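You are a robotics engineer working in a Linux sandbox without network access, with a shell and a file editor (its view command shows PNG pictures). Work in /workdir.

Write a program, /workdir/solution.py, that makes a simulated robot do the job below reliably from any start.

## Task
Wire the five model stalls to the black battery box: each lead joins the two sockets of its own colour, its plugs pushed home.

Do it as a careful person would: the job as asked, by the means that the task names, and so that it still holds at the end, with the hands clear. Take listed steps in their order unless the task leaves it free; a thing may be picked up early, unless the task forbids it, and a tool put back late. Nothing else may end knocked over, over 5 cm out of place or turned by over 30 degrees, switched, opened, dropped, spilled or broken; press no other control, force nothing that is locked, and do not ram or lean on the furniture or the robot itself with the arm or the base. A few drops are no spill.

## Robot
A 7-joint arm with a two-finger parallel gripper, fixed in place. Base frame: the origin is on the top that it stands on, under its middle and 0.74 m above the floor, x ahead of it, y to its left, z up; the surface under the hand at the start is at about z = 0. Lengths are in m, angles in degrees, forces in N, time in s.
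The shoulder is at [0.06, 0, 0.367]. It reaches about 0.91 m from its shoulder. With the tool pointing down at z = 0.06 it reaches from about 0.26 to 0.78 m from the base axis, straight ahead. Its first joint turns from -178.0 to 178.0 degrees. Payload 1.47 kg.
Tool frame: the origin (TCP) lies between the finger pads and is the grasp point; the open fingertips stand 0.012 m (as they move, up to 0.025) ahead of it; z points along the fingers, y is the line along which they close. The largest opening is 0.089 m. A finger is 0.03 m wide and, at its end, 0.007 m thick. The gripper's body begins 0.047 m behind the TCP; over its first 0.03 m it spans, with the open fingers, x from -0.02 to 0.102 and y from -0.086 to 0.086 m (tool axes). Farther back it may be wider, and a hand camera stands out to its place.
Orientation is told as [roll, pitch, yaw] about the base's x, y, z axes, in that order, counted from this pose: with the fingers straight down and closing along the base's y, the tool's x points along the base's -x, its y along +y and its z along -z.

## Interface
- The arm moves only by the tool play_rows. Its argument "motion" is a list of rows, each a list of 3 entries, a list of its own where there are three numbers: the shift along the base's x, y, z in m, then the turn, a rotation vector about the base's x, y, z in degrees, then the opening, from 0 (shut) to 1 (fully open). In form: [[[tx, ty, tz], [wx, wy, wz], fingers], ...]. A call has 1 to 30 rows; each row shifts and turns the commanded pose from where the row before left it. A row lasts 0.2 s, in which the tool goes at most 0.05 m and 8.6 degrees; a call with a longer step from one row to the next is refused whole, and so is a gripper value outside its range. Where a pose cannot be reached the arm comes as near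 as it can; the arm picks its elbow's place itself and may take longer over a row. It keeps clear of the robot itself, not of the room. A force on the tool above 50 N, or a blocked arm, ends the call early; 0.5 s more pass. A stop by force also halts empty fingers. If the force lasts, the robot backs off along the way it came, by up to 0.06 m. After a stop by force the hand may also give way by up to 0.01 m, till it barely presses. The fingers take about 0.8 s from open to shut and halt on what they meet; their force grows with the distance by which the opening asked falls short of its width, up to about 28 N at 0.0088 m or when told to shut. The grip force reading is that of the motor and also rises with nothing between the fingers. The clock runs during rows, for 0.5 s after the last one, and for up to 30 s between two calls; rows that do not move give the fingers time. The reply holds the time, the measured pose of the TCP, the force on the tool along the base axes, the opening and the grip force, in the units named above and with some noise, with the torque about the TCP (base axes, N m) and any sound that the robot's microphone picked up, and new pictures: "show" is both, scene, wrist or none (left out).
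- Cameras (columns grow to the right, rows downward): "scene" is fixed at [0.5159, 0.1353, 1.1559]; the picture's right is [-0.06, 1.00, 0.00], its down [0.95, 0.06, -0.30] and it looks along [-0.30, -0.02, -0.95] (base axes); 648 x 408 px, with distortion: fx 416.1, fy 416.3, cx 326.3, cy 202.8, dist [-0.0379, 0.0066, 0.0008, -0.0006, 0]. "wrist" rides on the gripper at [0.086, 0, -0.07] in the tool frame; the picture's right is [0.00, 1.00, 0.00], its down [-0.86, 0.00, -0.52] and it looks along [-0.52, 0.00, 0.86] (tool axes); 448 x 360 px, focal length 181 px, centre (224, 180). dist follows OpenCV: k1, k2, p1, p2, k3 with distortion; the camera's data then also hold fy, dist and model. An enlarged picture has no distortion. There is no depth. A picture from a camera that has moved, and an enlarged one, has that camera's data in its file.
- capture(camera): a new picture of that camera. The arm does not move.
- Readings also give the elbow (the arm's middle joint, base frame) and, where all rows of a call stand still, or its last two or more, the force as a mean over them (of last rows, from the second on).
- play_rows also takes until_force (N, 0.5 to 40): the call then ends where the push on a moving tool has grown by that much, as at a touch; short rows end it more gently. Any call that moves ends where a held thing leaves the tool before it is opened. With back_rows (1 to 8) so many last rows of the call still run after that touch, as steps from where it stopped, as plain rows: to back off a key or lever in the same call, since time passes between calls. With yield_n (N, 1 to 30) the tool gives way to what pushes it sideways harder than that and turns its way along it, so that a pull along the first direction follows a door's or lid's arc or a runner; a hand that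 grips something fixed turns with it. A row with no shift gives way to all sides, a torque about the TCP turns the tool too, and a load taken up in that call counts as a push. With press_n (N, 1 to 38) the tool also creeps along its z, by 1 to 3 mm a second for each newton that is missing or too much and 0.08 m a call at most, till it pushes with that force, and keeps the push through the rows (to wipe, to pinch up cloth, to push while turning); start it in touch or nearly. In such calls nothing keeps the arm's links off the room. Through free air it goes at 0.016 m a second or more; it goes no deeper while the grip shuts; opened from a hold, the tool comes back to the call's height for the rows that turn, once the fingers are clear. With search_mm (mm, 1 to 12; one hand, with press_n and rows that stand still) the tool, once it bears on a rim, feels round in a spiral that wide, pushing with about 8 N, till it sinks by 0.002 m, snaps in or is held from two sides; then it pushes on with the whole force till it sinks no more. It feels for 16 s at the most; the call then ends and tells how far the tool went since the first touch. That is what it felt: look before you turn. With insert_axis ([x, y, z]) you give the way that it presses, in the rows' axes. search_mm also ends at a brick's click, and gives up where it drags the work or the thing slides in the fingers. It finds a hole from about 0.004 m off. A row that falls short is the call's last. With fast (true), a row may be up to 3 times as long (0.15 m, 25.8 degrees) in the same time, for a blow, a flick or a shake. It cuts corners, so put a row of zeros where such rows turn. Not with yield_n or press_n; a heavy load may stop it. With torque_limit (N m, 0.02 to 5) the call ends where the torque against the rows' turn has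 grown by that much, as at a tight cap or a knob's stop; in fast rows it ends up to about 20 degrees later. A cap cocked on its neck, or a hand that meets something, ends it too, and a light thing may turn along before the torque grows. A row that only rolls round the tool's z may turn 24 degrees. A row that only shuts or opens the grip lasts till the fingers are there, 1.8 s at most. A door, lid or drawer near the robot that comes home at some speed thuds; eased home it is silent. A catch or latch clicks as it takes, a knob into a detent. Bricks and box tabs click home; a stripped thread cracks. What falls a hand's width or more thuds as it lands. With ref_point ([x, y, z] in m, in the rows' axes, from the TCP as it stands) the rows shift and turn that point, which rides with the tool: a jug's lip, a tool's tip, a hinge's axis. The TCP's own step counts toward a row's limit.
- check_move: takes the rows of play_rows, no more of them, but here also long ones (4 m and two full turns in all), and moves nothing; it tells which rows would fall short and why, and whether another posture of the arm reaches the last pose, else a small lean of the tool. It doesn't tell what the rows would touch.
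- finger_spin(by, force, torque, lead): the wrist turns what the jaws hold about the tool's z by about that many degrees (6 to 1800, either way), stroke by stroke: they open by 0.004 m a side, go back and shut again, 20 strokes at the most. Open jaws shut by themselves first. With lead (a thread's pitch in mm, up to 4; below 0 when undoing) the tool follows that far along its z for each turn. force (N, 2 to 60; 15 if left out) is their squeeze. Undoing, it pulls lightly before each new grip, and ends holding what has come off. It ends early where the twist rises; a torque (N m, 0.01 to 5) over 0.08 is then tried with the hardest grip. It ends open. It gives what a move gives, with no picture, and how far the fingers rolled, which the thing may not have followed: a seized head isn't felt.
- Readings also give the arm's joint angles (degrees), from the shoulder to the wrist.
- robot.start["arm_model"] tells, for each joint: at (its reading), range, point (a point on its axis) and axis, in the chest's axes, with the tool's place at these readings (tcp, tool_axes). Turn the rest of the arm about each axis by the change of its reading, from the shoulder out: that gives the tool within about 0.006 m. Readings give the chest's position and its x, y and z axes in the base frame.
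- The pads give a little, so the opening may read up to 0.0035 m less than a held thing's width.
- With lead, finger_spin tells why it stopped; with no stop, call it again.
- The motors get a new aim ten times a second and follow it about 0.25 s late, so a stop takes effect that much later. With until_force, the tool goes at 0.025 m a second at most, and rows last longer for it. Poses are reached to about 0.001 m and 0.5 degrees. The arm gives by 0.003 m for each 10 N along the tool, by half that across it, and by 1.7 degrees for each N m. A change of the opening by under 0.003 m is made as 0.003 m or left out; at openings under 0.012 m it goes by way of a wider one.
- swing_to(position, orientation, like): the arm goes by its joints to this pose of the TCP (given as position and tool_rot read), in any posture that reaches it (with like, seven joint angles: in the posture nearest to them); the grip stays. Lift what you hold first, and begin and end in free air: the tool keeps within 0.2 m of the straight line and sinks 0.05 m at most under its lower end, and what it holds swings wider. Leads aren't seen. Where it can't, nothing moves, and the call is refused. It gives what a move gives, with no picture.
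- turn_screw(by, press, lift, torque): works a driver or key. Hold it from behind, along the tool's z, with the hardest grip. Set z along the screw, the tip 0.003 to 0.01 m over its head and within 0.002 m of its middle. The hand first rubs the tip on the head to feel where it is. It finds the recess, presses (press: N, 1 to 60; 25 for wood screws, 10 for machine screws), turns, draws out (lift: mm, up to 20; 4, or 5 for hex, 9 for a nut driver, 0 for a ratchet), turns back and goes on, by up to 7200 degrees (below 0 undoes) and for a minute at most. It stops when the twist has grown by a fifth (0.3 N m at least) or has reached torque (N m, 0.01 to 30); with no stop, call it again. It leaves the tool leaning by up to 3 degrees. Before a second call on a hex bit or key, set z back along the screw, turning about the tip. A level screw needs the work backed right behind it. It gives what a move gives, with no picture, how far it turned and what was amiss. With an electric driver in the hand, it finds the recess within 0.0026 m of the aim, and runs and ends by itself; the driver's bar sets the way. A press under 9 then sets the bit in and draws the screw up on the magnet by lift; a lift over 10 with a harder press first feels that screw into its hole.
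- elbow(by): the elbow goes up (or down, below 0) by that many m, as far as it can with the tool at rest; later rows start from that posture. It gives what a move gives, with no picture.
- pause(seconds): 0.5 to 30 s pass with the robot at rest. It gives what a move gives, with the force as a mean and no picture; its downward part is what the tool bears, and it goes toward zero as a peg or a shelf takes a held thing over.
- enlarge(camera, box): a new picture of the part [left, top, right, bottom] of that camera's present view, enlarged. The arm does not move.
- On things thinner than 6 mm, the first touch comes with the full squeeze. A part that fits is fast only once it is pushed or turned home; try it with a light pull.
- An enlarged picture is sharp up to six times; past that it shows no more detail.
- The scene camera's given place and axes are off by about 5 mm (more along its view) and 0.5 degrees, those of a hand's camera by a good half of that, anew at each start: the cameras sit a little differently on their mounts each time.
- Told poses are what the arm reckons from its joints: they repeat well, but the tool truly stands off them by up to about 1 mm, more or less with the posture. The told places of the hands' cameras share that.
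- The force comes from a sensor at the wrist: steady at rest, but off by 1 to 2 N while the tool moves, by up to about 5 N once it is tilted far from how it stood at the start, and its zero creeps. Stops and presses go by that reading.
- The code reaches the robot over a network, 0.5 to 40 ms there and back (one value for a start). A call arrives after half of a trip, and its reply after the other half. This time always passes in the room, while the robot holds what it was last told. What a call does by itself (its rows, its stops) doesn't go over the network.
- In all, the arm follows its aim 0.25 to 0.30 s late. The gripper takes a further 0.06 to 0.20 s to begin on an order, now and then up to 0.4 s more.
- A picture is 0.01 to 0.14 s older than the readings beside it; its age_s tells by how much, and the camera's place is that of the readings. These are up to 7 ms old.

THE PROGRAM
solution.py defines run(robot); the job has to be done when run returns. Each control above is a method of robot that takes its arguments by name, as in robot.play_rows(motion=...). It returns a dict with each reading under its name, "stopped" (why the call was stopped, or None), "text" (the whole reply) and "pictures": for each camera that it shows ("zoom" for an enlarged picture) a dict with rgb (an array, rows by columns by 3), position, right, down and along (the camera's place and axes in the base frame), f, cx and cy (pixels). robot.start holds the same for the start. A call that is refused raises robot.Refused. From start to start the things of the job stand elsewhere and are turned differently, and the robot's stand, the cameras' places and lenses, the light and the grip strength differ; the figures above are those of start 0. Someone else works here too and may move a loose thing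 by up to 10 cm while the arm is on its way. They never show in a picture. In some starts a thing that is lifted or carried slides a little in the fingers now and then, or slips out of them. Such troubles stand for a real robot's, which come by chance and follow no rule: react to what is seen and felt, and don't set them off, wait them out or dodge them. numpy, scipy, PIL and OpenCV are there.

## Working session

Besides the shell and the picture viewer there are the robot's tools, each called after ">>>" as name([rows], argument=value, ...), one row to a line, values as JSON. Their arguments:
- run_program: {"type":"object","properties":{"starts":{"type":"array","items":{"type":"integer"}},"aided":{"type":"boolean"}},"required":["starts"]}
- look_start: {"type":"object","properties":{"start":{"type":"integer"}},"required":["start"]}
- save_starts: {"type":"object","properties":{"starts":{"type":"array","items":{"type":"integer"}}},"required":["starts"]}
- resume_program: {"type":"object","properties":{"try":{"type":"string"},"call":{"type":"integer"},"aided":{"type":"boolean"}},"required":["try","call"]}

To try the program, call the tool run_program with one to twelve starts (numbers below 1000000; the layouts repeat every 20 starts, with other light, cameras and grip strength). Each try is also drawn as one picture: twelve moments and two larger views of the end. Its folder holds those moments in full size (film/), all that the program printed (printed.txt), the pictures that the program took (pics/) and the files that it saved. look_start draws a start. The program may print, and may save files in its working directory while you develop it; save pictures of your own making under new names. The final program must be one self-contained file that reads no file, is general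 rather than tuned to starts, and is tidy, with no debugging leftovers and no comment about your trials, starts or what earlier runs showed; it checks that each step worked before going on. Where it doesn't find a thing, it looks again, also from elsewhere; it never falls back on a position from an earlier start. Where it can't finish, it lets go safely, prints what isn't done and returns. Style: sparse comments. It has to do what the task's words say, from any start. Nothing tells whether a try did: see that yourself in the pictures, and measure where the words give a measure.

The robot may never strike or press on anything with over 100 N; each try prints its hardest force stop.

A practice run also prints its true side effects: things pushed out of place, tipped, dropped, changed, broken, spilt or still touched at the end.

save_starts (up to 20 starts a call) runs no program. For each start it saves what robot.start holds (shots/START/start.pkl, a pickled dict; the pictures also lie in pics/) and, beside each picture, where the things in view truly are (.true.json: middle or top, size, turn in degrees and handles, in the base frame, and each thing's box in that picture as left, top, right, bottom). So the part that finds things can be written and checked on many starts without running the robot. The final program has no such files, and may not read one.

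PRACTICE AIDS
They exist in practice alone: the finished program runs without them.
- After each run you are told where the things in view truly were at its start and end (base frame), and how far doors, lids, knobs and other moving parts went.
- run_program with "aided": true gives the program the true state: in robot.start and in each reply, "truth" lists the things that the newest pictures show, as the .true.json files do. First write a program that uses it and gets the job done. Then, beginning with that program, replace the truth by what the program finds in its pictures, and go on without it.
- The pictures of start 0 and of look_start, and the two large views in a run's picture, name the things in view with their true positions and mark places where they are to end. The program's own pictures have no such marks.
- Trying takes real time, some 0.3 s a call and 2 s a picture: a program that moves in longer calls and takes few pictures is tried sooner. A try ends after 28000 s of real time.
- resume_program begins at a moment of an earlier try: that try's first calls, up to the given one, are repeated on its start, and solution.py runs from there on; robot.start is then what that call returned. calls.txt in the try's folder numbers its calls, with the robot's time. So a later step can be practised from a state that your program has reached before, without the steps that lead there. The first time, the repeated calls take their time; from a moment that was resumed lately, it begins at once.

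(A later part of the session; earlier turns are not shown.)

```bash
cd /workdir && cat src/job.py
```

```text
HIGH = 0.25
FLY = 0.56
CORD = 0.33
DEPTH = 0.01
HOVER = 0.065
OPEN_WIDTH = 0.024
FINGER_END = 0.0248
EAVE = np.array([0.043, 0.0, 0.0663])


def full_hold(angle):
    """The deepest hold in which the fingers just clear both the ground and the socket's face."""
    sin, _, cos = along = pin_axis(angle)
    return Hold(0.0245 * UP - (0.0095 - 0.015 * sin) * along - (0.015 * cos - 0.0053) * pin_axis(angle + 90), angle)


def corner_hold(angle):
    """The plug's rear end pinched in the fingers' corner, where a push on the pin can turn it."""
    return Hold(np.array([0.008, 0.0, 0.0195]) + 0.013 * pin_axis(angle), angle)


def swing_of(plug):
    return np.degrees(np.arccos(-plug.axis[2]))


def hand_pose(hold, plug):
    """Where the hand is when it holds a plug that lies so: place and turn."""
    turn = tool_axes(bearing(plug.axis), swing_of(plug) - hold.angle)
    return plug.centre - turn @ hold.centre, turn


def over_socket(hold, hole, side, height):
    """The hand's pose when the pin is upright, with its tip that high over the hole."""
    turn = tool_axes(side, -hold.angle)
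    return hole + (TIP + height) * UP - turn @ hold.centre, turn


def lifted(place, z):
    place = np.array(place)
    place[..., 2] = np.maximum(place[..., 2], z)
    return place


def station(place, side, lean):
    """A stop on a held plug's way: its middle, and the hand's side and lean."""
    return np.r_[place, side, lean]


def windings(first):
    """A way's first station, counted so that the hand turns to the front one way round or the other."""
    return [station(first[:3], first[3] % 360 - wind, first[4]) for wind in (0, 360)]


class Job:
    def __init__(self, robot):
        self.robot = robot
        self.arm = Arm(robot)
        self.mount = np.zeros(6)
        self.wide = View(robot.start["pictures"]["wrist"], self.arm.tcp, self.arm.axes, self.arm.opening, self.mount)
        self.shut_hand, self.open_hand = hand_points(0.018), hand_points(OPEN_WIDTH)
        self.pose = self.terrain = self.hold = None
        self.sockets, self.seated = {}, set()
        self.loose = {colour: [] for colour in COLOURS}
        self.cords, self.expected = {}, {}

    # Moving and looking

    def rise(self):
        arm = self.arm
        for _ in range(3):
            if arm.place[2] > HIGH - 0.005 or arm.line(lifted(arm.place, HIGH)):
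                return
            arm.line(arm.place + 0.03 * (UP + unit(arm.place * [1, 1, 0])))
        raise Stuck("the hand cannot be raised")

    def goto(self, place, turn, q):
        """Takes the empty hand up, across by the joints and down again."""
        arm = self.arm
        self.rise()
        top = lifted(place, HIGH)
        q = arm.kin.follow(q[None], top[None], turn[None], 12)[0][0]
        if not arm.swing(top, turn, q):
            middle = arm.kin.forward(0.5 * (arm.q + q)[None])
            arm.swing(lifted(middle[0][0], HIGH + 0.1), middle[1][0], 0.5 * (arm.q + q))
            if not arm.swing(top, turn, q):
                return False
        return top[2] == place[2] or arm.line(place)

    def put_camera(self, spot, sides, lean, offset=0.0):
        """Brings the hand camera `offset` from the spot, toward the easiest of these sides."""
        sides = np.array(sides, float)
        turns = tool_axes(sides, lean)
        places = spot + offset * heading(sides) - turns @ LENS
        q, cost = self.arm.kin.postures(places, turns)
        cost += 0.25 * np.abs(q - self.arm.q).max(2)
        cost += 20 * np.clip(0.26 - np.linalg.norm((places - 0.25 * turns[:, :, 2])[:, :2] - [0.06, 0], axis=1), 0, 1)
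        if self.terrain:
            cost += [np.inf if self.terrain.sink(self.open_hand, p, t)[0] > -0.03 else 0 for p, t in zip(places, turns)]
        for k in np.argsort(cost.min(0))[:4]:
            if np.isfinite(cost[:, k].min()) and self.goto(places[k], turns[k], q[cost[:, k].argmin(), k]):
                return
        raise Stuck("the camera cannot be brought there")

    def view(self, around=None, zoom=1.0):
        arm, wide = self.arm, self.wide
        if around is None:
            picture = self.robot.capture(camera="wrist")["pictures"]["wrist"]
        else:
            size = np.array(wide.rgb.shape[1::-1])
            box = np.round(size / zoom)
            middle = wide.project(wide.tcp + wide.tool @ arm.axes.T @ (around - arm.tcp))
            corner = np.clip(np.round(middle - box / 2), 0, size - box)
            picture = self.robot.enlarge(camera="wrist", box=[int(x) for x in (*corner, *(corner + box))])
            picture = picture["pictures"]["zoom"]
        return View(picture, arm.tcp, arm.axes, arm.opening, self.mount)

    def stereo(self, around, zoom, afresh=False):
        """Two enlarged views of a place, a hand's length apart: aslant, or `afresh` from above and another side."""
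        arm = self.arm
        arm.set_width(0.0887)
        if afresh:
            sides = side_and_lean(arm.turn)[0] + np.array([-120, -90, -60, 60, 90, 120])
            self.put_camera(np.array([*around[:2], 0.36]), sides, 16.0, 0.02)
        else:
            self.put_camera(np.array([*around[:2], 0.34]), np.arange(-165, 180, 30), 0.0, 0.12)
        middle, views = arm.place.copy(), []
        for way in (-1, 1):
            arm.line(middle + way * 0.08 * arm.turn[:, 1])
            views.append(self.view(np.array([*around[:2], 0.02]), zoom))
        return views

    # The model

    def holes(self):
        return placed(HOLES, self.pose)

    def redraw(self, but=None):
        self.terrain.build(self.pose, self.seated, [p for plugs in self.loose.values() for p in plugs if p is not but])

    def survey(self):
        views = []
        for spot, sides, lean in (((0.28, 0.14, 0.43), (120, 135), 31), ((0.4, 0.27, 0.46), (65, 80), 40),
                                  ((0.4, -0.27, 0.46), (-65, -80), 40), ((0.28, -0.1, 0.43), (-120, -135), 31)):
            self.put_camera(np.array(spot), sides, lean)
            views.append(self.view())
        self.pose, score = find_model(views)
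        log('model', self.pose, score)  # DEV
        if score < 0.35:
            raise Stuck("the model is not to be seen")
        self.terrain = Terrain(views, self.pose)
        return views

    def calibrate(self, views):
        """Finds the camera's true mount and the model's exact pose from the sockets."""
        middle = placed(np.array([-0.03, 0, 0.03]), self.pose)
        for side in (-75, 75):
            self.put_camera(middle + 0.11 * heading(side) + 0.29 * UP, (side - 15, side, side + 15), 0.0)
            views.append(self.view(middle, 1.8))
        sights = sight_holes(views, self.pose, 0.012)
        if len(sights) < 15:
            raise Stuck("too few sockets are seen")

        def residual(x):
            for view in views:
                view.set_mount(x[:6])
            weights = [[1 / max(0.0003, 0.3 * v.depth(middle) / v.f)] for v, _, _ in sights]
            return np.r_[(misses(sights, placed(HOLES, x[6:])) * weights).ravel(), x[:3] / 0.003, x[3:6] / 0.005]

        x = least_squares(residual, np.r_[self.mount, self.pose], loss="soft_l1", x_scale=0.001).x
        log('calibrate', len(sights), x, np.percentile(np.abs(residual(x)), [50, 90, 100]))  # DEV
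        self.mount, self.pose = x[:6], x[6:]
        for view in views + [self.wide]:
            view.set_mount(self.mount)
        rings = self.holes()[:, None] + 0.0095 * heading(np.arange(0.0, 360.0, 20.0))
        shares = np.array([plan_view(views, lambda v: v.tints[c], rings).mean(1) for c in COLOURS])
        box, stall = (linear_sum_assignment(-shares[:, k:k + 5])[1] + k for k in (0, 5))
        self.sockets = {c: (int(b), int(s)) for c, b, s in zip(COLOURS, box, stall)}
        log('sockets', self.sockets)  # DEV

    def track(self, views, reach=0.008):
        """Corrects the model's pose by the empty sockets in the views; gives the ones that were seen."""
        sights = sight_holes(views, self.pose, reach, self.seated)
        if sights:
            def residual(x):
                weights = [[1 / (0.003 * v.depth(self.holes()[k]))] for v, k, _ in sights]
                return np.r_[(misses(sights, placed(HOLES, x)) * weights).ravel(), (x - self.pose) / [0.004, 0.004, 0.02]]

            pose = least_squares(residual, self.pose, loss="cauchy", x_scale=[1, 1, 10]).x
            good = np.linalg.norm(misses(sights, placed(HOLES, pose)), axis=1) < 0.0015
            log('track', [k for _, k, _ in sights], good.sum(), ((pose - self.pose) * 1000).round(1), model_error(pose))  # DEV
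            self.pose = pose
            sights = [s for s, ok in zip(sights, good) if ok]
        return sights

    # Loose plugs

    def usable(self, view, colour):
        """The part of a view in which this colour can only belong to a loose lead."""
        mask = view.clear.copy()
        box, stall = self.sockets[colour]
        y = HOLES[stall, 1]
        parts = [HOLES[box] + 0.0135 * heading(np.arange(0.0, 360.0, 30.0)),
                 HOLES[stall] + corners((-0.018, 0.018), (-0.018, 0.018), (-0.012, 0.001)),
                 corners((0.043, 0.06), (y - 0.028, y + 0.028), (0.016, 0.04)),
                 corners((0.042,), (y - 0.031, y + 0.031), (0.064, 0.072)).tolist()
                 + corners((0.102,), (y - 0.031, y + 0.031), (0.075, 0.084)).tolist()]
        parts += [HOLES[k] + corners((-0.009, 0.009), (-0.009, 0.009), (0, 0.036)) for k in (box, stall)
                  if k in self.seated]
        if colour == "white":
            parts.append(corners((0.044, 0.06), (-0.155, 0.155), (0.016, 0.04)))
        for part in parts:
            pixels = np.clip(view.project(placed(np.array(part), self.pose)), -5000, 5000)
            cv2.fillConvexPoly(mask, cv2.convexHull(np.int32(np.round(pixels))), 0.0)
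        return mask

    def plugs_in(self, views, colour, around):
        """Notes where the views show a lead's loose plugs and its cord."""
        plugs = find_plugs(views, colour, [self.usable(v, colour) for v in views], around, 0.24)
        plugs = [p for p in plugs if self.terrain.at(self.terrain.clutter, p.centre) < 0.035]
        log('plugs', colour, [(p.centre.round(3), round(bearing(p.axis)), round(np.degrees(p.axis[2])), round(p.match, 2), plug_error(colour, p)) for p in plugs])  # DEV
        if plugs:
            self.loose[colour] = [self.settled(p) for p in plugs[:len(self.empty(colour))]]
            self.expected[colour] = middle = np.mean([p.centre for p in self.loose[colour]], 0)
            points = grid(middle[:2] - 0.22, middle[:2] + 0.22, 0.002, BOARD + 0.002)
            self.cords[colour] = points[np.min([v.sample(v.tints[colour], points) for v in views], 0) > 0.5]
        return bool(plugs)

    def settled(self, plug, height=0.005, slope=0.2):
        """The plug laid flat on the ground, if it was seen so within that height and slope."""
        ground = self.terrain.at(self.terrain.ground, plug.centre + np.outer([-0.013, 0, 0.013], plug.axis))
        if np.ptp(ground) == 0 and -1.4 < (plug.centre[2] - ground[0] - 0.006) / height < 0.6 and abs(plug.axis[2]) < slope:
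            return Plug(np.array([*plug.centre[:2], ground[0] + 0.006]), heading(bearing(plug.axis)), plug.match)
        return plug

    def empty(self, colour):
        return [k for k in self.sockets[colour] if k not in self.seated]

    def anchor(self, colour):
        """Where the cord leaves the plug that is home already, if one is."""
        for k in self.sockets[colour]:
            if k in self.seated:
                return self.holes()[k] + 0.04 * UP
        return None

    def find(self, colour):
        """Looks for the loose plugs of a lead where they should be, then farther afield."""
        aims = [self.expected[colour]] * 2 if colour in self.expected else []
        aims += list(placed(np.array([[0, y, 0] for y in (0, 0.25, -0.25)] + [[0.17, y, 0] for y in (0.17, -0.17)]
                                     + [[0, 0.42, 0], [0, -0.42, 0]]), self.pose))
        for n, aim in enumerate(aims):
            try:
                views = self.stereo(aim, 2.0 if n == 0 else 1.6, afresh=n > 0)
            except Stuck:
                continue
            if self.plugs_in(views, colour, aim):
                return self.loose[colour]
        raise Stuck(f"no loose {colour} plug is to be seen")

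    # Planning

    def grasps(self, plug, hold):
        """The clear and reachable postures in which to take a plug so, with their costs."""
        place, turn = hand_pose(hold, plug)
        hard, soft = self.terrain.sink(self.open_hand, place, turn)
        log('grasp', round(hold.angle), np.round(side_and_lean(turn)), round(hard, 4), round(soft, 3))  # DEV
        if hard > 0.003:
            return []
        up = np.linspace(place, lifted(place, HIGH), 4)[:, None]
        q, cost = self.arm.kin.postures(place[None], turn[None])
        best_by_wind = {q[k, 0, 6] > 0: q[k, 0] for k in np.argsort(-cost[:, 0]) if np.isfinite(cost[k, 0])}
        found = []
        for posture in best_by_wind.values():
            strain = self.arm.kin.track(posture, up, np.tile(turn, (4, 1, 1, 1)))[1][0]
            if np.isfinite(strain):
                found.append((0.5 * strain + min(soft, 2) + 400 * max(hard, 0), posture))
        return found

    def ranked(self, q, hold, ways):
        """Of some ways (cost, stations), the clear and reachable ones, best first: cost and the hand's poses."""
        if not ways:
            return []
        stations = np.array([way[1] for way in ways]).transpose(1, 0, 2)
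        steps = np.concatenate([np.linspace(a, b, 5)[1:] for a, b in zip(stations, stations[1:])])
        turns = tool_axes(steps[..., 3], steps[..., 4])
        places = steps[..., :3] - turns @ hold.centre
        cost = np.array([way[0] for way in ways]) + 0.5 * self.arm.kin.track(q, places, turns)[1]
        found = [(cost[k], list(zip(places[:, k], turns[:, k]))) for k in np.argsort(cost) if np.isfinite(cost[k])]
        found = [way for way in found[:12]
                 if all(self.terrain.sink(self.shut_hand[::3], *pose)[0] < -0.002 for pose in way[1][3:])]
        log('ways', len(ways), [(round(c, 1), np.round(side_and_lean(p[-1][1]))) for c, p in found[:2]], 'best', cost.min().round(1))  # DEV
        return found

    def front(self):
        return np.degrees(self.pose[2])

    def trail_side(self, colour, centre):
        """On which side of the model a lead is laid out: that of its socket in the box, else its own."""
        return np.sign(HOLES[self.sockets[colour][0], 1]) or np.sign(unplaced(centre, self.pose)[1])

    def clear_sides(self, hold, socket, best):
        """The sides from which the hand can push a plug home, with their costs."""
        found = []
        for side in best + np.arange(-120.0, 121.0, 10.0):
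            pose = over_socket(hold, self.holes()[socket], self.front() + side, -DEPTH)
            hard, soft = self.terrain.sink(self.shut_hand, *pose)
            if hard < -0.001 and (socket < 5 or abs(side) > 45):
< truncated lines 309-360 >
...   for more, _ in self.carries(colour, hold, start, q)[:1] if extra + cost < most else []:
                        if extra + cost + more < most:
                            best, most = (plug, hold, q), extra + cost + more
        if best is None:
            raise Stuck(f"the {colour} plug lies out of the fingers' reach")
        self.redraw(but=best[0])
        log('PLAN', best[0].centre.round(3), round(best[1].angle), np.degrees(best[2]).round(), round(most, 1))  # DEV
        return best

    # Handling

    def here(self):
        arm = self.arm
        return station(arm.place + arm.turn @ self.hold.centre, *side_and_lean(arm.turn))

    def sight(self, colour, plug, hold, q):
        """Brings the open hand over a plug and measures its pose from two close views."""
        arm = self.arm
        place, turn = hand_pose(hold, plug)
        for height in (0.06, 0.09, 0.12, 0.16):
            back = (0.02 + height) * turn[:, 2] * [-0.6, -0.6, 0] * (hold.angle < 56)
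            spots = [place + height * UP + back + way * 0.04 * turn[:, 1] for way in (-1, 1)]
            if all(self.terrain.sink(self.open_hand, spot, turn)[0] < -0.015 for spot in spots):
                break
        arm.set_width(OPEN_WIDTH)
        if not self.goto(place + height * UP, turn, q):
            raise Stuck(f"the hand cannot be brought over the {colour} plug")
        patches = []
        for spot in spots:
            if arm.line(spot):
                view = self.view(plug.centre, 2.5)
                patches.append(Patch(view, view.tints[colour], self.usable(view, colour), plug.centre))
        if not arm.line(place + height * UP) or not patches:
            raise Stuck(f"the hand was stopped over the {colour} plug")
        seen = fit_plug(patches, plug.centre, plug.axis, blurs=(0.006, 0.003, 0.0012))
        log('SIGHT', ((seen.centre - plug.centre) * 1000).round(1), round(wrap(bearing(seen.axis) - bearing(plug.axis))), 'slope', round(90 - swing_of(seen)), round(seen.match, 2), plug_error(colour, seen))  # DEV
        if seen.match < 0.4:
            raise Stuck(f"the {colour} plug is no longer where it was seen")
        return self.settled(seen, 0.002, 0.08)

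    def pick(self, colour, plug, hold, q):
        """Comes down on a plug, feels for the ground and shuts."""
        arm = self.arm
        seen = self.sight(colour, plug, hold, q)
        if hold.angle > 56:
            hold = corner_hold(hold.angle + swing_of(seen) - swing_of(plug))
        place, turn = hand_pose(hold, seen)
        hard = self.terrain.sink(self.open_hand, place, turn)[0]
        low = place + np.clip(hard, 0, 0.002) * UP
        if hard > 0.005:
            self.loose[colour] = [seen]
            raise Stuck(f"there is no room round the {colour} plug")
        if not arm.play([(low + z * UP, turn) for z in (0.045, 0.018)], step=0.02):
            raise Stuck(f"the hand was stopped over the {colour} plug")
        touched = not arm.line(low - 0.003 * UP, step=0.003, until_force=3)
        arm.line(arm.place + 0.0008 * UP if touched else low)
        log('touch', touched, ((arm.tcp - place) * 1000).round(1))  # DEV
        if not 0.0095 < arm.fingers(0.0) < 0.0135:
            raise Stuck(f"the fingers missed the {colour} plug")
        self.hold = hold._replace(centre=hold.centre - (arm.tcp[2] - place[2]) * turn[2])
        self.measure(colour)

    def measure(self, colour):
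        """Sees how the plug sits in the fingers."""
        arm = self.arm
        if arm.opening < 0.009:
            raise Stuck(f"the {colour} plug slipped out of the fingers")
        view = self.view(arm.tcp + arm.axes @ (self.hold.centre + 0.003 * pin_axis(self.hold.angle)), 3.3)
        self.hold = true_hold(self, colour, view)  # DEV

    def follow(self, colour, ways, gently):
        """Runs along the best way that is in the arm's reach; `gently` stops where the cord pulls."""
        arm = self.arm
        for _, poses in ways[:6]:
            if arm.in_reach(poses):
                done = arm.feel_along(poses) if gently else arm.play(poses)
                if arm.opening < 0.009:
                    raise Stuck(f"the {colour} plug slipped out of the fingers")
                if not done:
                    raise Stuck(f"the arm was held back on its way with the {colour} plug")
                return
        raise Stuck(f"the arm finds no way with the {colour} plug")

    def check_model(self, around):
        if not self.track([self.view(around, 1.6)]):
            if not self.track([self.view()], 0.02):
                log('LOST MODEL')  # DEV

    def tip_down(self, colour, goal):
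        """Turns the plug in the fingers till it points nearly along them, by pushing its pin against a roof's edge."""
        arm = self.arm
        self.check_model(self.holes()[self.sockets[colour][1]])
        edge, out, lean = self.over_eave(colour), heading(self.front()), -40.0

        def pose(angle, lean, gap, below):
            """The pin's end stands `gap` before the edge and that far below it, the plug turned to `angle`."""
            turn = tool_axes(self.front(), lean)
            pivot = self.hold.centre - 0.0135 * pin_axis(self.hold.angle)
            return edge - gap * out - below * UP - turn @ (pivot + 0.034 * pin_axis(angle)), turn

        while lean < -20 and self.terrain.sink(self.shut_hand, *pose(self.hold.angle, lean, -0.01, 0))[0] > 0.05:
            lean += 5
        for _ in range(3):
            lean = max(lean, 10 - self.hold.angle)
            above = pose(self.hold.angle, lean, 0.009, -0.03)
            way = [self.here(), station(above[0] + above[1] @ self.hold.centre, self.front(), lean)]
            self.follow(colour, self.ranked(arm.q, self.hold, [(0, way)]), True)
            self.measure(colour)
            if not arm.feel_along([pose(self.hold.angle, lean, 0.009, below) for below in (-0.02, 0.007)]):
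                raise Stuck(f"the {colour} plug met something before the roof")
            arc = np.linspace([self.hold.angle, lean, 0.0025, 0.007], [goal - 7, -1 - goal, 0.0025, 0.003], 6)
            arm.play([pose(*step) for step in arc], step=0.003, until_force=9)
            log('PIVOT', arm.state['ft_force'], arm.state['stopped'] is not None)  # DEV
            self.hold = Hold(self.hold.centre + 0.0135 * (pin_axis(goal) - pin_axis(self.hold.angle)), goal)
            arm.play([(arm.place - 0.005 * out + z * UP, arm.turn) for z in (0, 0.03)], step=0.008)
            self.measure(colour)
            if self.hold.angle < goal + 14:
                return
        raise Stuck(f"the {colour} plug would not turn in the fingers")

    def approach(self, colour, socket):
        """From over the roof's edge to over a socket, the camera turned the way the cord runs."""
        box, stall = self.sockets[colour]
        best = 60 * np.sign(HOLES[stall, 1] - HOLES[box, 1] + 1e-6) if socket == stall else -30 * np.sign(HOLES[box, 1])
        start, end = self.here(), self.holes()[socket] + (TIP + HOVER) * UP
        top = station(lifted(start[:3], end[2]), *start[3:])
        ways = [(cost, [start, top, station(end, side, -self.hold.angle)])
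                for cost, side in self.clear_sides(self.hold, socket, best)]
        self.follow(colour, self.ranked(self.arm.q, self.hold, ways), True)

    def push_home(self, touch):
        """Feels the pin into the hole and pushes till the plug has snapped in and goes no farther."""
        arm = self.arm
        arm.heard = ""
        arm.line(touch - 0.006 * UP, step=0.002, until_force=6)
        log('contact', ((arm.tcp - touch) * 1000).round(1), arm.heard)  # DEV
        if arm.tcp[2] > touch[2] - 0.002:
            reply = arm.still(10, press_n=10, search_mm=4, insert_axis=[0, 0, -1])
            arm.rebase()
            log('SEARCH', ((arm.tcp - touch) * 1000).round(1), arm.heard, str(reply["stopped"])[:90])  # DEV
            if arm.tcp[2] > touch[2] - 0.0025 or np.linalg.norm((arm.tcp - touch)[:2]) > 0.006:
                return False
        force = 20
        while force < 40:
            before, snapped = arm.tcp[2], "snap" in arm.heard
            arm.line(np.array([*arm.place[:2], touch[2] - 0.014 - force / 4000]), step=0.001, until_force=force)
            arm.rebase()
            log('push', force, ((arm.tcp - touch) * 1000).round(1), arm.heard)  # DEV
            if snapped and before - arm.tcp[2] < 0.0007:
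                return True
            force += 2 if "snap" in arm.heard else 8
        return "snap" in arm.heard

    def plug_in(self, colour, socket):
        """From high over the socket; true if the plug is home, else the hand is up again with it."""
        arm = self.arm
        side = side_and_lean(arm.turn)[0]
        self.check_model(self.holes()[socket])
        hover = over_socket(self.hold, self.holes()[socket], side, HOVER)
        if np.linalg.norm(hover[0] - arm.place) > 0.004:
            if not arm.feel_along([hover]):
                raise Stuck("the hand was stopped over the socket")
            self.check_model(self.holes()[socket])
        self.measure(colour)
        touch, turn = over_socket(self.hold, self.holes()[socket], side, 0.0)
        way = [touch + HOVER * UP, touch + 0.012 * UP]
        if socket < 5 and self.seated:
            # Circling on the way down sheds the cords that lie over the socket.
            turns = np.arange(0.0, 2300.0, 60.0)
            axis = touch + np.maximum(0.003, HOVER - turns / 30000)[:, None] * UP
            way[1:] = [next((p for p in middle + np.outer([0.016, 0.011, 0.006], heading(a))
                             if self.terrain.sink(self.shut_hand, p, turn)[0] < -0.001), middle)
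                       for middle, a in zip(axis, turns)]
            way.append(touch + 0.003 * UP)
        if not arm.play([(place, turn) for place in way], step=0.02):
            raise Stuck("the hand was stopped over the socket")
        self.measure(colour)
        touch, turn = over_socket(self.hold, self.holes()[socket], side, 0.0)
        arm.line(touch + 0.004 * UP, turn)
        home = self.push_home(touch)
        self.measure(colour)  # DEV
        if not home:
            arm.line(touch + HOVER * UP, step=0.004)
        return home

    def withdraw(self):
        """Opens, and draws the hand back along its fingers and up, minding the cords."""
        arm = self.arm
        arm.fingers(0.02)
        self.hold = None
        back = arm.place - 0.07 * arm.turn[:, 2]
        if not arm.feel_along([(back, arm.turn)]):
            log('HOOKED', arm.state['ft_force'])  # DEV
        self.view(arm.tcp + 0.1 * arm.turn[:, 2], 3.5)  # DEV
        if not arm.feel_along([(lifted(back, HIGH), arm.turn)]):
            log('HOOKED', arm.state['ft_force'])  # DEV
            self.robot.enlarge(camera='scene', box=[130, 120, 500, 340])  # DEV

    def put_down(self, colour):
        """Lays the held plug down beside the model."""
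        arm, start = self.arm, self.here()
        if start[2] < 0.05:
            return
        ways, out = [], self.trail_side(colour, start[:3])
        for n, (ahead, lean) in enumerate(((0.03, 20), (0.08, 20), (0.03, 0), (0.08, 0))):
            spot = placed(np.array([ahead, 0.28 * out, 0.0]), self.pose)
            spot[2] = self.terrain.at(self.terrain.hard, spot) + 0.045
            hand = self.front() + 70 * out, min(lean, 90 - self.hold.angle)
            ways += [(n + abs(first[3] - hand[0]) / 100, [first, station(lifted(first[:3], 0.2), *first[3:]),
                                                         station(lifted(spot, 0.2), *hand), station(spot, *hand)])
                     for first in windings(start)]
        self.follow(colour, self.ranked(arm.q, self.hold, ways), True)
        arm.line(arm.place - 0.05 * UP, step=0.004, until_force=2.5)
        self.expected[colour] = arm.tcp * [1, 1, 0]

    def step(self, colour):
        """Takes one loose plug of a lead to its socket: the first to the box, the second to the stall."""
        socket, anchor = min(self.empty(colour)), self.anchor(colour)
        self.pick(colour, *self.plan(colour, self.find(colour)))
        start = self.here()
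        self.loose[colour] = []
        self.expected[colour] = placed(np.array([0.03, 0.29 * self.trail_side(colour, start[:3]), 0]), self.pose)
        self.follow(colour, self.carries(colour, self.hold, start, self.arm.q), anchor is not None)
        if self.hold.angle > 56:
            self.tip_down(colour, 15.0 if socket >= 5 else 28.0)
            self.approach(colour, socket)
        if not (self.plug_in(colour, socket) or self.plug_in(colour, socket)):
            raise Stuck(f"the {colour} plug did not go home")
        self.seated.add(socket)
        self.hold = None

    def order(self):
        """Nearest leads first, so that none is dragged over another; those that cross the model come last."""
        across = {c: unplaced(self.expected[c], self.pose)[1] if c in self.expected else 1.0 for c in COLOURS}
        return sorted(COLOURS, key=lambda c: (across[c] * HOLES[self.sockets[c][0], 1] < 0, abs(across[c])))

    def work(self):
        self.calibrate(self.survey())
        for board in sorted(self.terrain.boards, key=lambda b: -b[:, 1].mean()):
            middle = np.array([*board.mean(0), 0.0])
            for afresh in (False, True):
                views = self.stereo(middle, 1.6, afresh)
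                for colour in COLOURS:
                    if len(self.loose[colour]) < 2:
                        self.plugs_in(views, colour, middle)
                here = [c for c in self.expected if np.linalg.norm(self.expected[c] - middle) < 0.2]
                if len(here) >= round(cv2.contourArea(np.float32(board)) / 0.025):
                    break
        for colour in self.order():
            tries = 0
            while self.empty(colour) and tries < 3:
                log('=====', colour, self.empty(colour), self.arm.state['time'])  # DEV
                try:
                    self.step(colour)
                except Stuck as trouble:
                    tries += 1
                    print(trouble)
                    log('STUCK', trouble)  # DEV
                    self.robot.enlarge(camera='scene', box=[130, 120, 500, 340])  # DEV
                    if self.hold and self.arm.opening > 0.009:
                        try:
                            self.put_down(colour)
                        except Stuck as trouble:
                            log('STUCK2', trouble)  # DEV
                            print(trouble)
                if self.arm.place[2] < HIGH - 0.005 or self.arm.grip == 0:
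                    self.withdraw()


def run(robot):
    robot = Spy(robot)  # DEV
    job = Job(robot)
    try:  # DEV
        job.work()  # DEV
    except Exception:  # DEV
        import traceback; log('CRASH', traceback.format_exc())  # DEV
    job.stereo(np.array([*job.pose[:2], 0]), 1.8)  # DEV
    final_log(job)  # DEV
    print("seated", len(job.seated))
```

```bash
cd /workdir && sed -n 305,365p src/job.py; cat src/arm.py src/dev.py
```

```text
        for side in best + np.arange(-120.0, 121.0, 10.0):
            pose = over_socket(hold, self.holes()[socket], self.front() + side, -DEPTH)
            hard, soft = self.terrain.sink(self.shut_hand, *pose)
            if hard < -0.001 and (socket < 5 or abs(side) > 45):
                found.append((min(soft, 2) + ((side - best) / 30) ** 2, self.front() + side))
        return sorted(found)[:8]

    def over_eave(self, colour):
        return placed(EAVE + [0, HOLES[self.sockets[colour][1], 1], 0], self.pose)

    def layings(self, colour, hold, start):
        """Ways that lift a loose lead till it hangs free, lay it out beside the model and bring the plug in."""
        box = self.sockets[colour][0]
        out = self.trail_side(colour, start[:3])
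        if hold.angle > 56:
            ends = [(0, station(lifted(self.over_eave(colour), 0.2), self.front(), 0))]
        else:
            ends = [(cost, station(self.holes()[box] + 0.15 * UP, side, -hold.angle))
                    for cost, side in self.clear_sides(hold, box, -30 * out)[:3]]
        ways = []
        for first in windings(start):
            top = station([max(first[0], 0.3), np.clip(first[1], -0.38, 0.38), FLY], np.clip(first[3], -100, 100), 0)
            for n, (ahead, lean) in enumerate(((0.09, -30), (0.09, -10), (0.05, 0))):
                land = placed(np.array([ahead, 0.3 * out, 0]), self.pose)
                flight = [station(land + z * UP, self.front() - 45 * out, lean) for z in (FLY, 0.2)]
                ways += [(cost + n + (first[3] / 300) ** 2, [first, first + station(0.05 * UP, 0, 0), top, *flight, end])
                         for cost, end in ends]
        return ways

    def fetchings(self, colour, start):
        """Ways that bring a lead's second plug over its stall, from behind so that the cord clears the roofs."""
        anchor, local = self.anchor(colour), unplaced(start[:3], self.pose)
        behind = placed(np.array([max(local[0], 0.13), local[1], 0.2]), self.pose) - anchor
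        behind = anchor + behind * min(1, CORD / np.linalg.norm(behind))
        return [((first[3] / 150) ** 2, [first, first + station(0.05 * UP, 0, 0), station(behind, first[3] / 2, 0),
                                         station(lifted(self.over_eave(colour), 0.2), self.front(), 0)])
                for first in windings(start)]

    def carries(self, colour, hold, start, q):
        loose = self.anchor(colour) is None
        return self.ranked(q, hold, self.layings(colour, hold, start) if loose else self.fetchings(colour, start))

    def plan(self, colour, plugs):
        """The cheapest way to take one of a lead's loose plugs: plug, hold and posture."""
        choices = []
        for n, plug in enumerate(sorted(plugs, key=lambda p: abs(unplaced(p.centre, self.pose)[1]))):
            if self.anchor(colour) is None:
                choices += [(0.3 * n + (angle - 30) / 8, plug, full_hold(angle)) for angle in (30.0, 36.0, 42.0)]
            choices += [(6 + 0.3 * n + lean / 12, plug, corner_hold(swing_of(plug) + lean)) for lean in (0, 10, 20)]
        best, most = None, 60.0
        for extra, plug, hold in sorted(choices, key=lambda choice: choice[0]):
            if extra + 1 < most:
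                self.redraw(but=plug)
                start = station(plug.centre, bearing(plug.axis), swing_of(plug) - hold.angle)
                for cost, q in self.grasps(plug, hold):
                    for more, _ in self.carries(colour, hold, start, q)[:1] if extra + cost < most else []:
                        if extra + cost + more < most:
                            best, most = (plug, hold, q), extra + cost + more
        if best is None:
            raise Stuck(f"the {colour} plug lies out of the fingers' reach")
        self.redraw(but=best[0])


class Stuck(Exception):
    """A step did not go as it should."""


class Arm:
    """Keeps the commanded pose and turns poses into rows."""

    def __init__(self, robot):
        self.robot = robot
        self.kin = Kinematics(robot.start)
        self.grip, self.heard = 1.0, ""
        self.note(robot.start)
        self.rebase()

    def note(self, reply):
        self.state = reply
        self.q = np.radians(reply["joint angles"])
        self.tcp = np.array(reply["position"])
        self.axes = Rotation.from_euler("xyz", reply["tool_rot"], degrees=True).as_matrix() @ TOOL_DOWN
        self.opening = reply["opening"]
        self.heard += str(reply.get("heard") or "")
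        return reply

    def rebase(self):
        self.place, self.turn = self.tcp.copy(), self.axes.copy()

    def rows(self, poses, step, swing):
        rows = []
        place, turn = self.place, self.turn
        for next_place, next_turn in poses:
            shift = next_place - place
            twist = Rotation.from_matrix(next_turn @ turn.T).as_rotvec(degrees=True)
            n = int(max(1, np.ceil(np.linalg.norm(shift) / step), np.ceil(np.linalg.norm(twist) / swing)))
            rows += [[(shift / n).tolist(), (twist / n).tolist(), self.grip]] * n
            place, turn = next_place, next_turn
        return rows

    def in_reach(self, poses):
        try:
            return not self.robot.check_move(motion=self.rows(poses, 1.0, 90.0)).get("would fall short")
        except self.robot.Refused:
            return False

    def play(self, poses, step=0.035, **options):
        """Runs through the poses; true if the last one was reached without a stop."""
        rows = self.rows(poses, step, 7.0)
        for k in range(0, len(rows), 30):
            if self.note(self.robot.play_rows(motion=rows[k:k + 30], **options))["stopped"]:
                self.rebase()
                return False
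        self.place, self.turn = np.array(poses[-1][0]), poses[-1][1]
        off = Rotation.from_matrix(self.turn @ self.axes.T).magnitude()
        if np.linalg.norm(self.place - self.tcp) > 0.008 or off > 0.05:
            self.rebase()
            return False
        return True

    def feel_along(self, poses, force=3.5):
        """Goes slowly through the poses; false where something holds the hand back twice over."""
        return all(self.play([pose], until_force=force) or self.play([pose], until_force=force) for pose in poses)

    def line(self, place, turn=None, **options):
        return self.play([(np.asarray(place, float), self.turn if turn is None else turn)], **options)

    def still(self, rows=1, **options):
        return self.note(self.robot.play_rows(motion=[[[0, 0, 0], [0, 0, 0], self.grip]] * rows, **options))

    def set_width(self, width):
        """The opening for the rows to come."""
        self.grip = float(np.clip(width / 0.0887, 0.0, 1.0))

    def fingers(self, width):
        self.set_width(width)
        return self.still()["opening"]

    def swing(self, place, turn, q):
        angles = Rotation.from_matrix(turn @ TOOL_DOWN).as_euler("xyz", degrees=True)
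        try:
            self.note(self.robot.swing_to(position=place.tolist(), orientation=angles.tolist(),
                                          like=np.degrees(q).tolist()))
        except self.robot.Refused:
            return False
        self.rebase()
        if self.state["stopped"] or np.linalg.norm(self.tcp - place) > 0.004:
            return False
        self.place, self.turn = place.copy(), turn
        return True


import pickle, time
np.set_printoptions(precision=4, suppress=True, linewidth=220, legacy='1.25') if np.__version__ >= '2' else np.set_printoptions(precision=4, suppress=True, linewidth=220)
TRUTH = {'now': [], 'n': 0, 'call': 0}
def log(*a):
    with open('log.txt', 'a') as f:
        print(*a, file=f)
def true_plugs(colour):
    out = []
    for t in TRUTH['now']:
        if t['name'] == colour + ' plug':
            tilt = np.radians(t['tilt']); ax = -np.cos(tilt) * UP + np.sin(tilt) * heading(t['yaw'] - 90.0)
            out.append((np.array(t['centre']) + 0.001 * ax, ax))
    return out
def plug_error(colour, p):
    T = true_plugs(colour)
    if not T: return ''
    c, ax = min(T, key=lambda t: np.linalg.norm(t[0] - p.centre))
    return f'err{((p.centre - c) * 1000).round(1)}mm {np.degrees(np.arccos(np.clip(abs(ax @ p.axis), -1, 1))):.0f}deg'
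def model_error(pose):
    for t in TRUTH['now']:
        if t['name'].startswith('model'):
            return f"merr{((pose[:2] - t['centre'][:2]) * 1000).round(1)} {np.degrees(pose[2]) - t['yaw'] - 90:.1f} at {t['centre'][:2]}"
    return ''
def true_hold(job, colour, view):
    a = job.arm
    T = [t for t in TRUTH['now'] if t['name'] == colour + ' plug']
    if not T: return job.hold
    t = min(T, key=lambda t: np.linalg.norm(np.array(t['centre']) - a.tcp))
    side, lean = side_and_lean(a.axes)
    ang = min([t['tilt'] - lean, -t['tilt'] - lean], key=lambda x: abs(x - job.hold.angle))
    c = (np.array(t['centre']) - a.tcp) @ a.axes + 0.001 * pin_axis(ang)
    log('  HELD', colour, (c * 1000).round(1), 'a', round(ang, 1), 'guess', (job.hold.centre * 1000).round(1), round(job.hold.angle, 1), 'lean', round(lean, 1), 'world', t['centre'], 'pic', TRUTH['n'] - 1)
    return Hold(c * [1, 0, 1], ang)
def final_log(job):
    T = [t for t in TRUTH['now'] if t['name'].endswith(' plug')]
    out = []
    for c in COLOURS:
        for k in job.sockets[c]:
            h = job.holes()[k]; d = [np.array(t['centre']) - h for t in T if t['name'].startswith(c)]
            d = min(d, key=lambda x: np.linalg.norm(x[:2])) if d else None
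            out.append(f"{c}{k}:" + ('?' if d is None else f"{(d[2] - 0.014) * 1000:.0f}" if np.linalg.norm(d[:2]) < 0.005 else 'OUT'))
    log('FINAL', *out, 'cpu', round(time.process_time()))
class Spy:
    def __init__(self, robot):
        self.r = robot; self.start = self.last = robot.start; self.Refused = robot.Refused
    def __getattr__(self, name):
        def call(**kw):
            TRUTH['call'] += 1
            try:
                d = getattr(self.r, name)(**kw)
            except self.Refused as e:
                log('  #', TRUTH['call'], name, 'REFUSED', str(e)[:200]); raise
            if name == 'check_move':
                if d.get('would fall short'): log('  # check', str(d.get('would fall short'))[:200])
            elif name in ('capture', 'enlarge'):
                pic = dict(list(d['pictures'].values())[0]); TRUTH['now'] = d.get('truth') or []
                e = self.last; pic.update(tcp=np.array(e['position']), R=Rotation.from_euler('xyz', e['tool_rot'], degrees=True).as_matrix() @ TOOL_DOWN, opening=e['opening'], truth=d.get('truth'))
                pickle.dump(pic, open(f"v{TRUTH['n']:03d}.pkl", 'wb')); log('  # pic', TRUTH['n']); TRUTH['n'] += 1
            else:
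                self.last = d
                opts = {k: v for k, v in kw.items() if k in ('until_force', 'press_n')}
                log('  #', TRUTH['call'], name[:5], opts or '', d['time'], d['position'], np.round(d['joint angles']).astype(int), d['opening'], d['ft_force'], d.get('heard') or '', (d['stopped'] or '')[:90])
            return d
        return call
```

```bash
cd /workdir && cat src/kin.py src/see.py
```

```text
from collections import namedtuple

import numpy as np
import cv2
from scipy.optimize import least_squares, linear_sum_assignment
from scipy.spatial import cKDTree
from scipy.spatial.transform import Rotation

UP = np.array([0.0, 0.0, 1.0])
TOOL_DOWN = np.diag([-1.0, 1.0, -1.0])
POLE = np.array([-0.10, 0.168])


def unit(v):
    return v / np.linalg.norm(v, axis=-1, keepdims=True)


def heading(deg):
    a = np.radians(deg)
    return np.stack([np.cos(a), np.sin(a), np.zeros_like(a)], -1)


def bearing(v):
    return np.degrees(np.arctan2(v[..., 1], v[..., 0]))


def wrap(deg):
    return (deg + 180.0) % 360.0 - 180.0


def tool_axes(side, lean):
    """Hand with its camera toward the bearing `side`, the fingers swung that way by `lean`."""
    angles = np.stack(np.broadcast_arrays(lean, side - 180.0), -1)
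    turns = Rotation.from_euler("yz", angles.reshape(-1, 2), degrees=True).as_matrix() @ TOOL_DOWN
    return turns.reshape(angles.shape[:-1] + (3, 3))


def side_and_lean(turn):
    side = bearing(np.cross(UP, turn[:, 1]))
    return side, np.degrees(np.arctan2(turn[:, 2] @ heading(side), -turn[2, 2]))


class Kinematics:
    def __init__(self, start):
        model = start["arm_model"]
        chest = np.array(start["chest position"])
        self.zero = np.radians(model["at"])
        self.low, self.high = np.radians(model["range"]).T
        self.points = np.array(model["point"]) + chest
        self.axes = unit(np.array(model["axis"]))
        self.tcp = np.array(model["tcp"]) + chest
        self.tool = np.array(model["tool_axes"]).T
        self.skew = np.array([np.cross(np.eye(3), a) for a in self.axes])

    def forward(self, q):
        n = len(q)
        rot, shift = np.tile(np.eye(3), (n, 1, 1)), np.zeros((n, 3))
        points, axes = np.empty((n, 7, 3)), np.empty((n, 7, 3))
        for j in range(7):
            points[:, j] = rot @ self.points[j] + shift
            axes[:, j] = rot @ self.axes[j]
            a = (q[:, j] - self.zero[j])[:, None, None]
            k = self.skew[j]
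            rot = rot @ (np.eye(3) + np.sin(a) * k + (1 - np.cos(a)) * (k @ k))
            shift = points[:, j] - rot @ self.points[j]
        return rot @ self.tcp + shift, rot @ self.tool, points, axes

    def follow(self, q, places, turns, rounds, settle=0.0):
        """Joints near q that reach the poses, and by how much they miss."""
        for k in range(rounds + 1):
            tcp, rot, points, axes = self.forward(q)
            twist = Rotation.from_matrix(turns @ rot.transpose(0, 2, 1)).as_rotvec()
            error = np.hstack([places - tcp, 0.2 * twist])
            if k == rounds:
                return q, np.linalg.norm(error, axis=1)
            jac = np.concatenate([np.cross(axes, tcp[:, None] - points), 0.2 * axes], 2)
            room = np.minimum(q - self.low, self.high - q)
            drift = 0.5 * np.sign(self.low + self.high - 2 * q) * np.clip(0.15 - room, 0, None)
            drift[:, 2] -= settle * q[:, 2] * (k < rounds - 3)
            weighted = np.clip(room / 0.1, 0.05, 1.0)[:, :, None] * jac
            gram = jac.transpose(0, 2, 1) @ weighted + 2e-5 * np.eye(6)
            rest = error - np.einsum("nji,nj->ni", jac, drift)
            step = (weighted @ np.linalg.solve(gram, rest[:, :, None]))[:, :, 0] + drift
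            step /= np.maximum(1.0, np.abs(step).max(1, keepdims=True) / 0.3)
            q = np.clip(q + step, self.low + 0.01, self.high - 0.01)

    def postures(self, places, turns):
        """Elbow-up postures for each pose, with the last joint wound three ways, and their costs."""
        wrist = places - 0.25 * turns[:, :, 2]
        out = bearing(wrist - self.points[0])
        last = wrap(out - bearing(np.cross(UP, turns[:, :, 1])))
        seeds = np.tile([0.0, 20.0, 0.0, 130.0, 0.0, 60.0, 0.0], (3, len(places), 1))
        seeds[:, :, 0] = out
        seeds[:, :, 6] = np.clip([last, last - 360.0, last + 360.0], -160, 160)
        q, miss = self.follow(np.radians(seeds.reshape(-1, 7)), np.tile(places, (3, 1)),
                              np.tile(turns, (3, 1, 1)), 30, settle=0.15)
        return q.reshape(3, -1, 7), np.where(miss < 0.001, self.strain(q), np.inf).reshape(3, -1)

    def track(self, q, places, turns):
        """Follows several ways at once (steps by ways); gives the last joints and the worst cost of each."""
        q, cost = np.tile(q, (places.shape[1], 1)), 0.0
        for place, turn in zip(places, turns):
            q, miss = self.follow(q, place, turn, 6, settle=0.1)
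            cost = np.maximum(cost, np.where(miss < 0.002, self.strain(q), np.inf))
        return q, cost

    def strain(self, q):
        """How awkward a posture is: elbow out or near the pole, joints folded, stretched or near their ends."""
        deg, joints = np.degrees(q), self.forward(q)[2]
        across = unit(np.cross(joints[:, 4] - joints[:, 0], UP))
        elbow_out = np.einsum("ni,ni->n", joints[:, 3] - joints[:, 0], across)
        to_pole = np.linalg.norm(joints[:, 2:, :2] - POLE, axis=2).min(1)
        excess = [np.abs(elbow_out) / 0.18, np.abs(deg[:, 4]) / 120, (deg[:, 3] - 150) / 12, (22 - deg[:, 5]) / 15,
                  (np.abs(deg[:, 6]) - 160) / 15, (0.15 - to_pole) / 0.02]
        self.parts = np.clip(excess, 0, None) ** 2  # DEV
        return np.sum(np.clip(excess, 0, None) ** 2, 0)


COLOURS = ("white", "red", "yellow", "green", "blue")
LENS = np.array([0.086, 0.0, -0.07])


def ramp(x, zero, one):
    return np.clip((x - zero) / (one - zero), 0.0, 1.0)


def corners(x, y, z):
    return np.array([[a, b, c] for a in x for b in y for c in z])


def disc(radius, size=None):
    n = int(np.ceil(size or radius))
    r = np.hypot(*np.mgrid[-n:n + 1, -n:n + 1])
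    return np.float32(np.clip(radius + 0.5 - r, 0, 1))


def ring_mean(image, inner, outer):
    kernel = disc(outer) - (disc(inner, outer) if inner else 0)
    return cv2.filter2D(image, -1, kernel / kernel.sum(), borderType=cv2.BORDER_CONSTANT)


def tints_of(rgb, scale):
    """How much each pixel looks like each lead colour, from 0 to 1; `scale` is in pixels per metre."""
    rgb = cv2.GaussianBlur(np.float32(rgb) / 255, (0, 0), 0.6)
    red, green, blue = cv2.split(rgb)
    hue, sat, val = cv2.split(cv2.cvtColor(rgb, cv2.COLOR_RGB2HSV))
    hue = (hue + 60) % 360 - 60
    lit = ramp(val * sat, 0.06, 0.12)
    # Overexposed wood turns yellow and then white, but unlike a plug's highlight it does so over a wide area.
    clipped = ramp(green, 0.94, 0.98)
    glare = ramp(cv2.blur(clipped, (int(0.07 * scale) + 1,) * 2), 0.18, 0.28)
    pale = ramp(red, 0.96, 0.99) * ramp(blue - 0.6 * green, 0, 0.06)
    yellow = lit * ramp(hue + 30 * (sat - 0.4), 43, 49) * ramp(hue, 85, 72) * ramp(sat, 0.2, 0.3)
    tints = {
        "white": ramp(sat, 0.27, 0.15) * ramp(val, 0.45, 0.58) * (1 - glare * clipped * ramp(blue, 0.97, 0.92)),
        "red": lit * ramp(hue - 20 * (sat - 0.6), 11, 6) * ramp(hue, -30, -20) * ramp(sat, 0.33, 0.45),
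        "yellow": np.maximum(yellow * (1 - pale), clipped * pale * (1 - glare) * ramp(blue, 0.94, 0.9)),
        "green": lit * ramp(hue, 72, 90) * ramp(hue, 152, 142) * ramp(sat, 0.15, 0.25),
        "blue": lit * ramp(hue, 195, 207) * ramp(hue, 255, 242) * ramp(sat, 0.22, 0.36),
    }
    # A face that shines is pale, but keeps a rim of its colour.
    shine, face = ramp(val, 0.7, 0.8) * ramp(sat, 0.36, 0.3), np.ones((int(0.0055 * scale) * 2 + 1,) * 2)
    for colour in COLOURS[1:]:
        enclosed = shine * cv2.morphologyEx(tints[colour], cv2.MORPH_CLOSE, face)
        tints[colour] = np.maximum(tints[colour], enclosed)
        tints["white"] *= 1 - enclosed
    return tints


def finger_boxes(opening):
    """Boxes (x, y, z ranges in the tool frame) that hold the finger on the +y side."""
    half = opening / 2
    tip = 0.025 - 0.013 * (opening / 0.089) ** 2
    return [((-0.0155, 0.0155), (half, half + 0.0075), (tip - 0.046, tip)),
            ((-0.009, 0.009), (half, half + 0.0145), (tip - 0.046, tip - 0.008)),
            ((-0.013, 0.013), (half, half + 0.026), (tip - 0.06, tip - 0.038)),
            ((-0.012, 0.012), (half, 0.062 + 0.27 * opening), (tip - 0.09, tip - 0.06))]


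class View:
    """A picture of the hand camera, with the camera's place corrected by `mount`."""

    def __init__(self, picture, tcp, tool, opening, mount):
        self.rgb = picture["rgb"]
        self.tcp, self.tool, self.opening = tcp, tool, opening
        self.told_origin = np.array(picture["position"], float)
        self.told_axes = np.column_stack([picture[k] for k in ("right", "down", "along")])
        self.f = picture["f"]
        self.centre = np.array([picture["cx"], picture["cy"]]) - 0.5
        self.set_mount(mount)
        self.clear = self.clear_of_hand()
        self.tints = {c: t * self.clear for c, t in tints_of(self.rgb, self.f / max(self.origin[2], 0.14)).items()}

    def set_mount(self, mount):
        self.origin = self.told_origin + self.told_axes @ mount[:3]
        self.axes = self.told_axes @ Rotation.from_rotvec(mount[3:]).as_matrix()

    def depth(self, points):
        return (points - self.origin) @ self.axes[:, 2]

    def project(self, points):
        d = (points - self.origin) @ self.axes
        return self.centre + self.f * d[..., :2] / np.maximum(d[..., 2:], 0.004)

    def ray(self, pixel):
        d = (np.asarray(pixel, float) - self.centre) / self.f
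        return unit(d @ self.axes[:, :2].T + self.axes[:, 2])

    def on_level(self, pixel, z):
        ray = self.ray(pixel)
        return self.origin + ray * (z - self.origin[2]) / ray[..., 2:]

    def sample(self, image, points):
        pixel = np.float32(self.project(points))
        shape = pixel.shape[:-1]
        pixel = pixel.reshape(1, -1, 2) if len(shape) != 2 else pixel
        return cv2.remap(image, pixel[..., 0], pixel[..., 1], cv2.INTER_LINEAR).reshape(shape + image.shape[2:])

    def clear_of_hand(self):
        clear = np.ones(self.rgb.shape[:2], np.float32)
        boxes = [corners(*b) * [1, s, 1] for b in finger_boxes(self.opening) for s in (-1, 1)]
        for box in boxes + [corners((-0.03, 0.028), (-0.058, 0.058), (-0.075, -0.044))]:
            pixel = np.clip(self.project(self.tcp + box @ self.tool.T), -5000, 5000)
            cv2.fillConvexPoly(clear, cv2.convexHull(np.int32(pixel)), 0.0)
        return clear


def grid(low, high, cell, z):
    x, y = np.meshgrid(np.arange(low[0], high[0], cell), np.arange(low[1], high[1], cell), indexing="ij")
    return np.dstack([x, y, np.full_like(x, z)])


def plan_view(views, layer, points):
    """Mean of a layer of the views at the points, over the views that show each point."""
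    total = sum(v.sample((layer(v).T * v.clear.T).T, points) for v in views)
    seen = sum(v.sample(v.clear, points) for v in views)
    return (total.T / np.maximum(seen, 0.5).T).T


# The model in its own frame: x from the battery box to the stalls, y along the rows.
SLOTS = np.arange(-2, 3)
BOX_HOLES = np.array([[-0.070, 0.052 * k, 0.042] for k in SLOTS])
STALL_HOLES = np.array([[0.010, 0.064 * k, 0.028] for k in SLOTS])
HOLES = np.vstack([BOX_HOLES, STALL_HOLES])
ROOFS = np.array([[0.073, 0.064 * k, 0.075] for k in SLOTS])


def placed(points, pose):
    c, s = np.cos(pose[2]), np.sin(pose[2])
    return points @ np.array([[c, s, 0], [-s, c, 0], [0, 0, 1]]) + [pose[0], pose[1], 0.0]


def unplaced(points, pose):
    return placed(points - [pose[0], pose[1], 0.0], (0.0, 0.0, -pose[2]))


def find_model(views, sockets=None, last=None):
    """Rough pose of the model from its coloured rings, blocks and roofs; how well it fits, and the last pose."""
    low, high, cell, border = np.array([-0.05, -0.6]), np.array([0.7, 0.7]), 0.003, 60
    yaws = np.radians(np.arange(-60, 60, 1.5))
    if last is not None:
        low, high, yaws = last[:2] - 0.3, last[:2] + 0.3, last[2] + yaws
    parts = []
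    for spots, first, inner, outer, rim in ((BOX_HOLES, 0, 0.006, 0.012, 0.024), (STALL_HOLES, 5, 0, 0.014, 0.03),
                                            (ROOFS, 5, 0, 0.025, 0.05)):
        points = grid(low, high, cell, spots[0, 2])
        answers = []
        for colour in COLOURS:
            tint = plan_view(views, lambda v: v.tints[colour], points)
            answer = ring_mean(tint, inner / cell, outer / cell) - ring_mean(tint, 1.35 * outer / cell, rim / cell)
            answers.append(np.pad(np.clip(answer, 0, 0.7), border))
        if sockets:
            parts += [(spots[sockets[c][first > 0] - first], answer) for c, answer in zip(COLOURS, answers)]
        else:
            parts += zip(spots, [np.max(answers, 0)] * 5)
    rows, cols = points.shape[:2]
    scores = np.zeros((len(yaws), rows, cols), np.float32)
    for score, yaw in zip(scores, yaws):
        for spot, answer in parts:
            i, j = np.int32(np.round(placed(spot, (0, 0, yaw))[:2] / cell)) + border
            score += answer[i:i + rows, j:j + cols] / len(parts)
    k, i, j = np.unravel_index(scores.argmax(), scores.shape)
    stays = scores[len(yaws) // 2, rows // 2 - 1:rows // 2 + 2, cols // 2 - 1:cols // 2 + 2].max()
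    return np.array([*points[i, j, :2], yaws[k]]), scores.max(), stays


def find_hole(view, place, on_box, reach):
    """The socket's centre, on the level of `place` and within `reach` of it, or None."""
    cell = 0.0004
    span = (0.017 if on_box else 0.009) / cell
    n = int(np.ceil(span)) + int(reach / cell)
    points = grid((-n, -n), (n + 1, n + 1), 1, 0) * cell + place
    rgb = view.sample(np.float32(view.rgb), points)
    if on_box:
        feature = rgb.max(2)
        pattern = disc(0.012 / cell, span) - disc(0.0063 / cell, span)
    else:
        middle = rgb[n - 25:n + 26, n - 25:n + 26].reshape(-1, 3)
        feature = np.minimum(np.linalg.norm(rgb - np.median(middle, 0), axis=2), 70).astype(np.float32)
        pattern = disc(0.0037 / cell, span)
    match = cv2.matchTemplate(feature, pattern, cv2.TM_CCOEFF_NORMED)
    i, j = np.unravel_index(match.argmax(), match.shape)
    if match[i, j] < 0.6 or not (0 < i < len(match) - 1 and 0 < j < len(match) - 1):
        return None
    fine = [(a - c) / (2 * (a - 2 * b + c) - 1e-9) for a, b, c in (match[i - 1:i + 2, j], match[i, j - 1:j + 2])]
    found = place + cell * np.array([i + fine[0] - len(match) // 2, j + fine[1] - len(match) // 2, 0])
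    around = found + span * cell * heading(np.arange(0, 360, 45))
    return found if view.sample(view.clear, around).min() > 0.5 else None


def sight_holes(views, pose, reach, skip=()):
    sights = []
    for view in views:
        for k, place in enumerate(placed(HOLES, pose)):
            found = None if k in skip else find_hole(view, place, k < 5, reach)
            if found is not None:
                sights.append((view, k, view.project(found)))
    return sights


def misses(sights, holes):
    return np.array([(v.project(holes[k]) - pixel) * v.depth(holes[k]) / v.f for v, k, pixel in sights])
```

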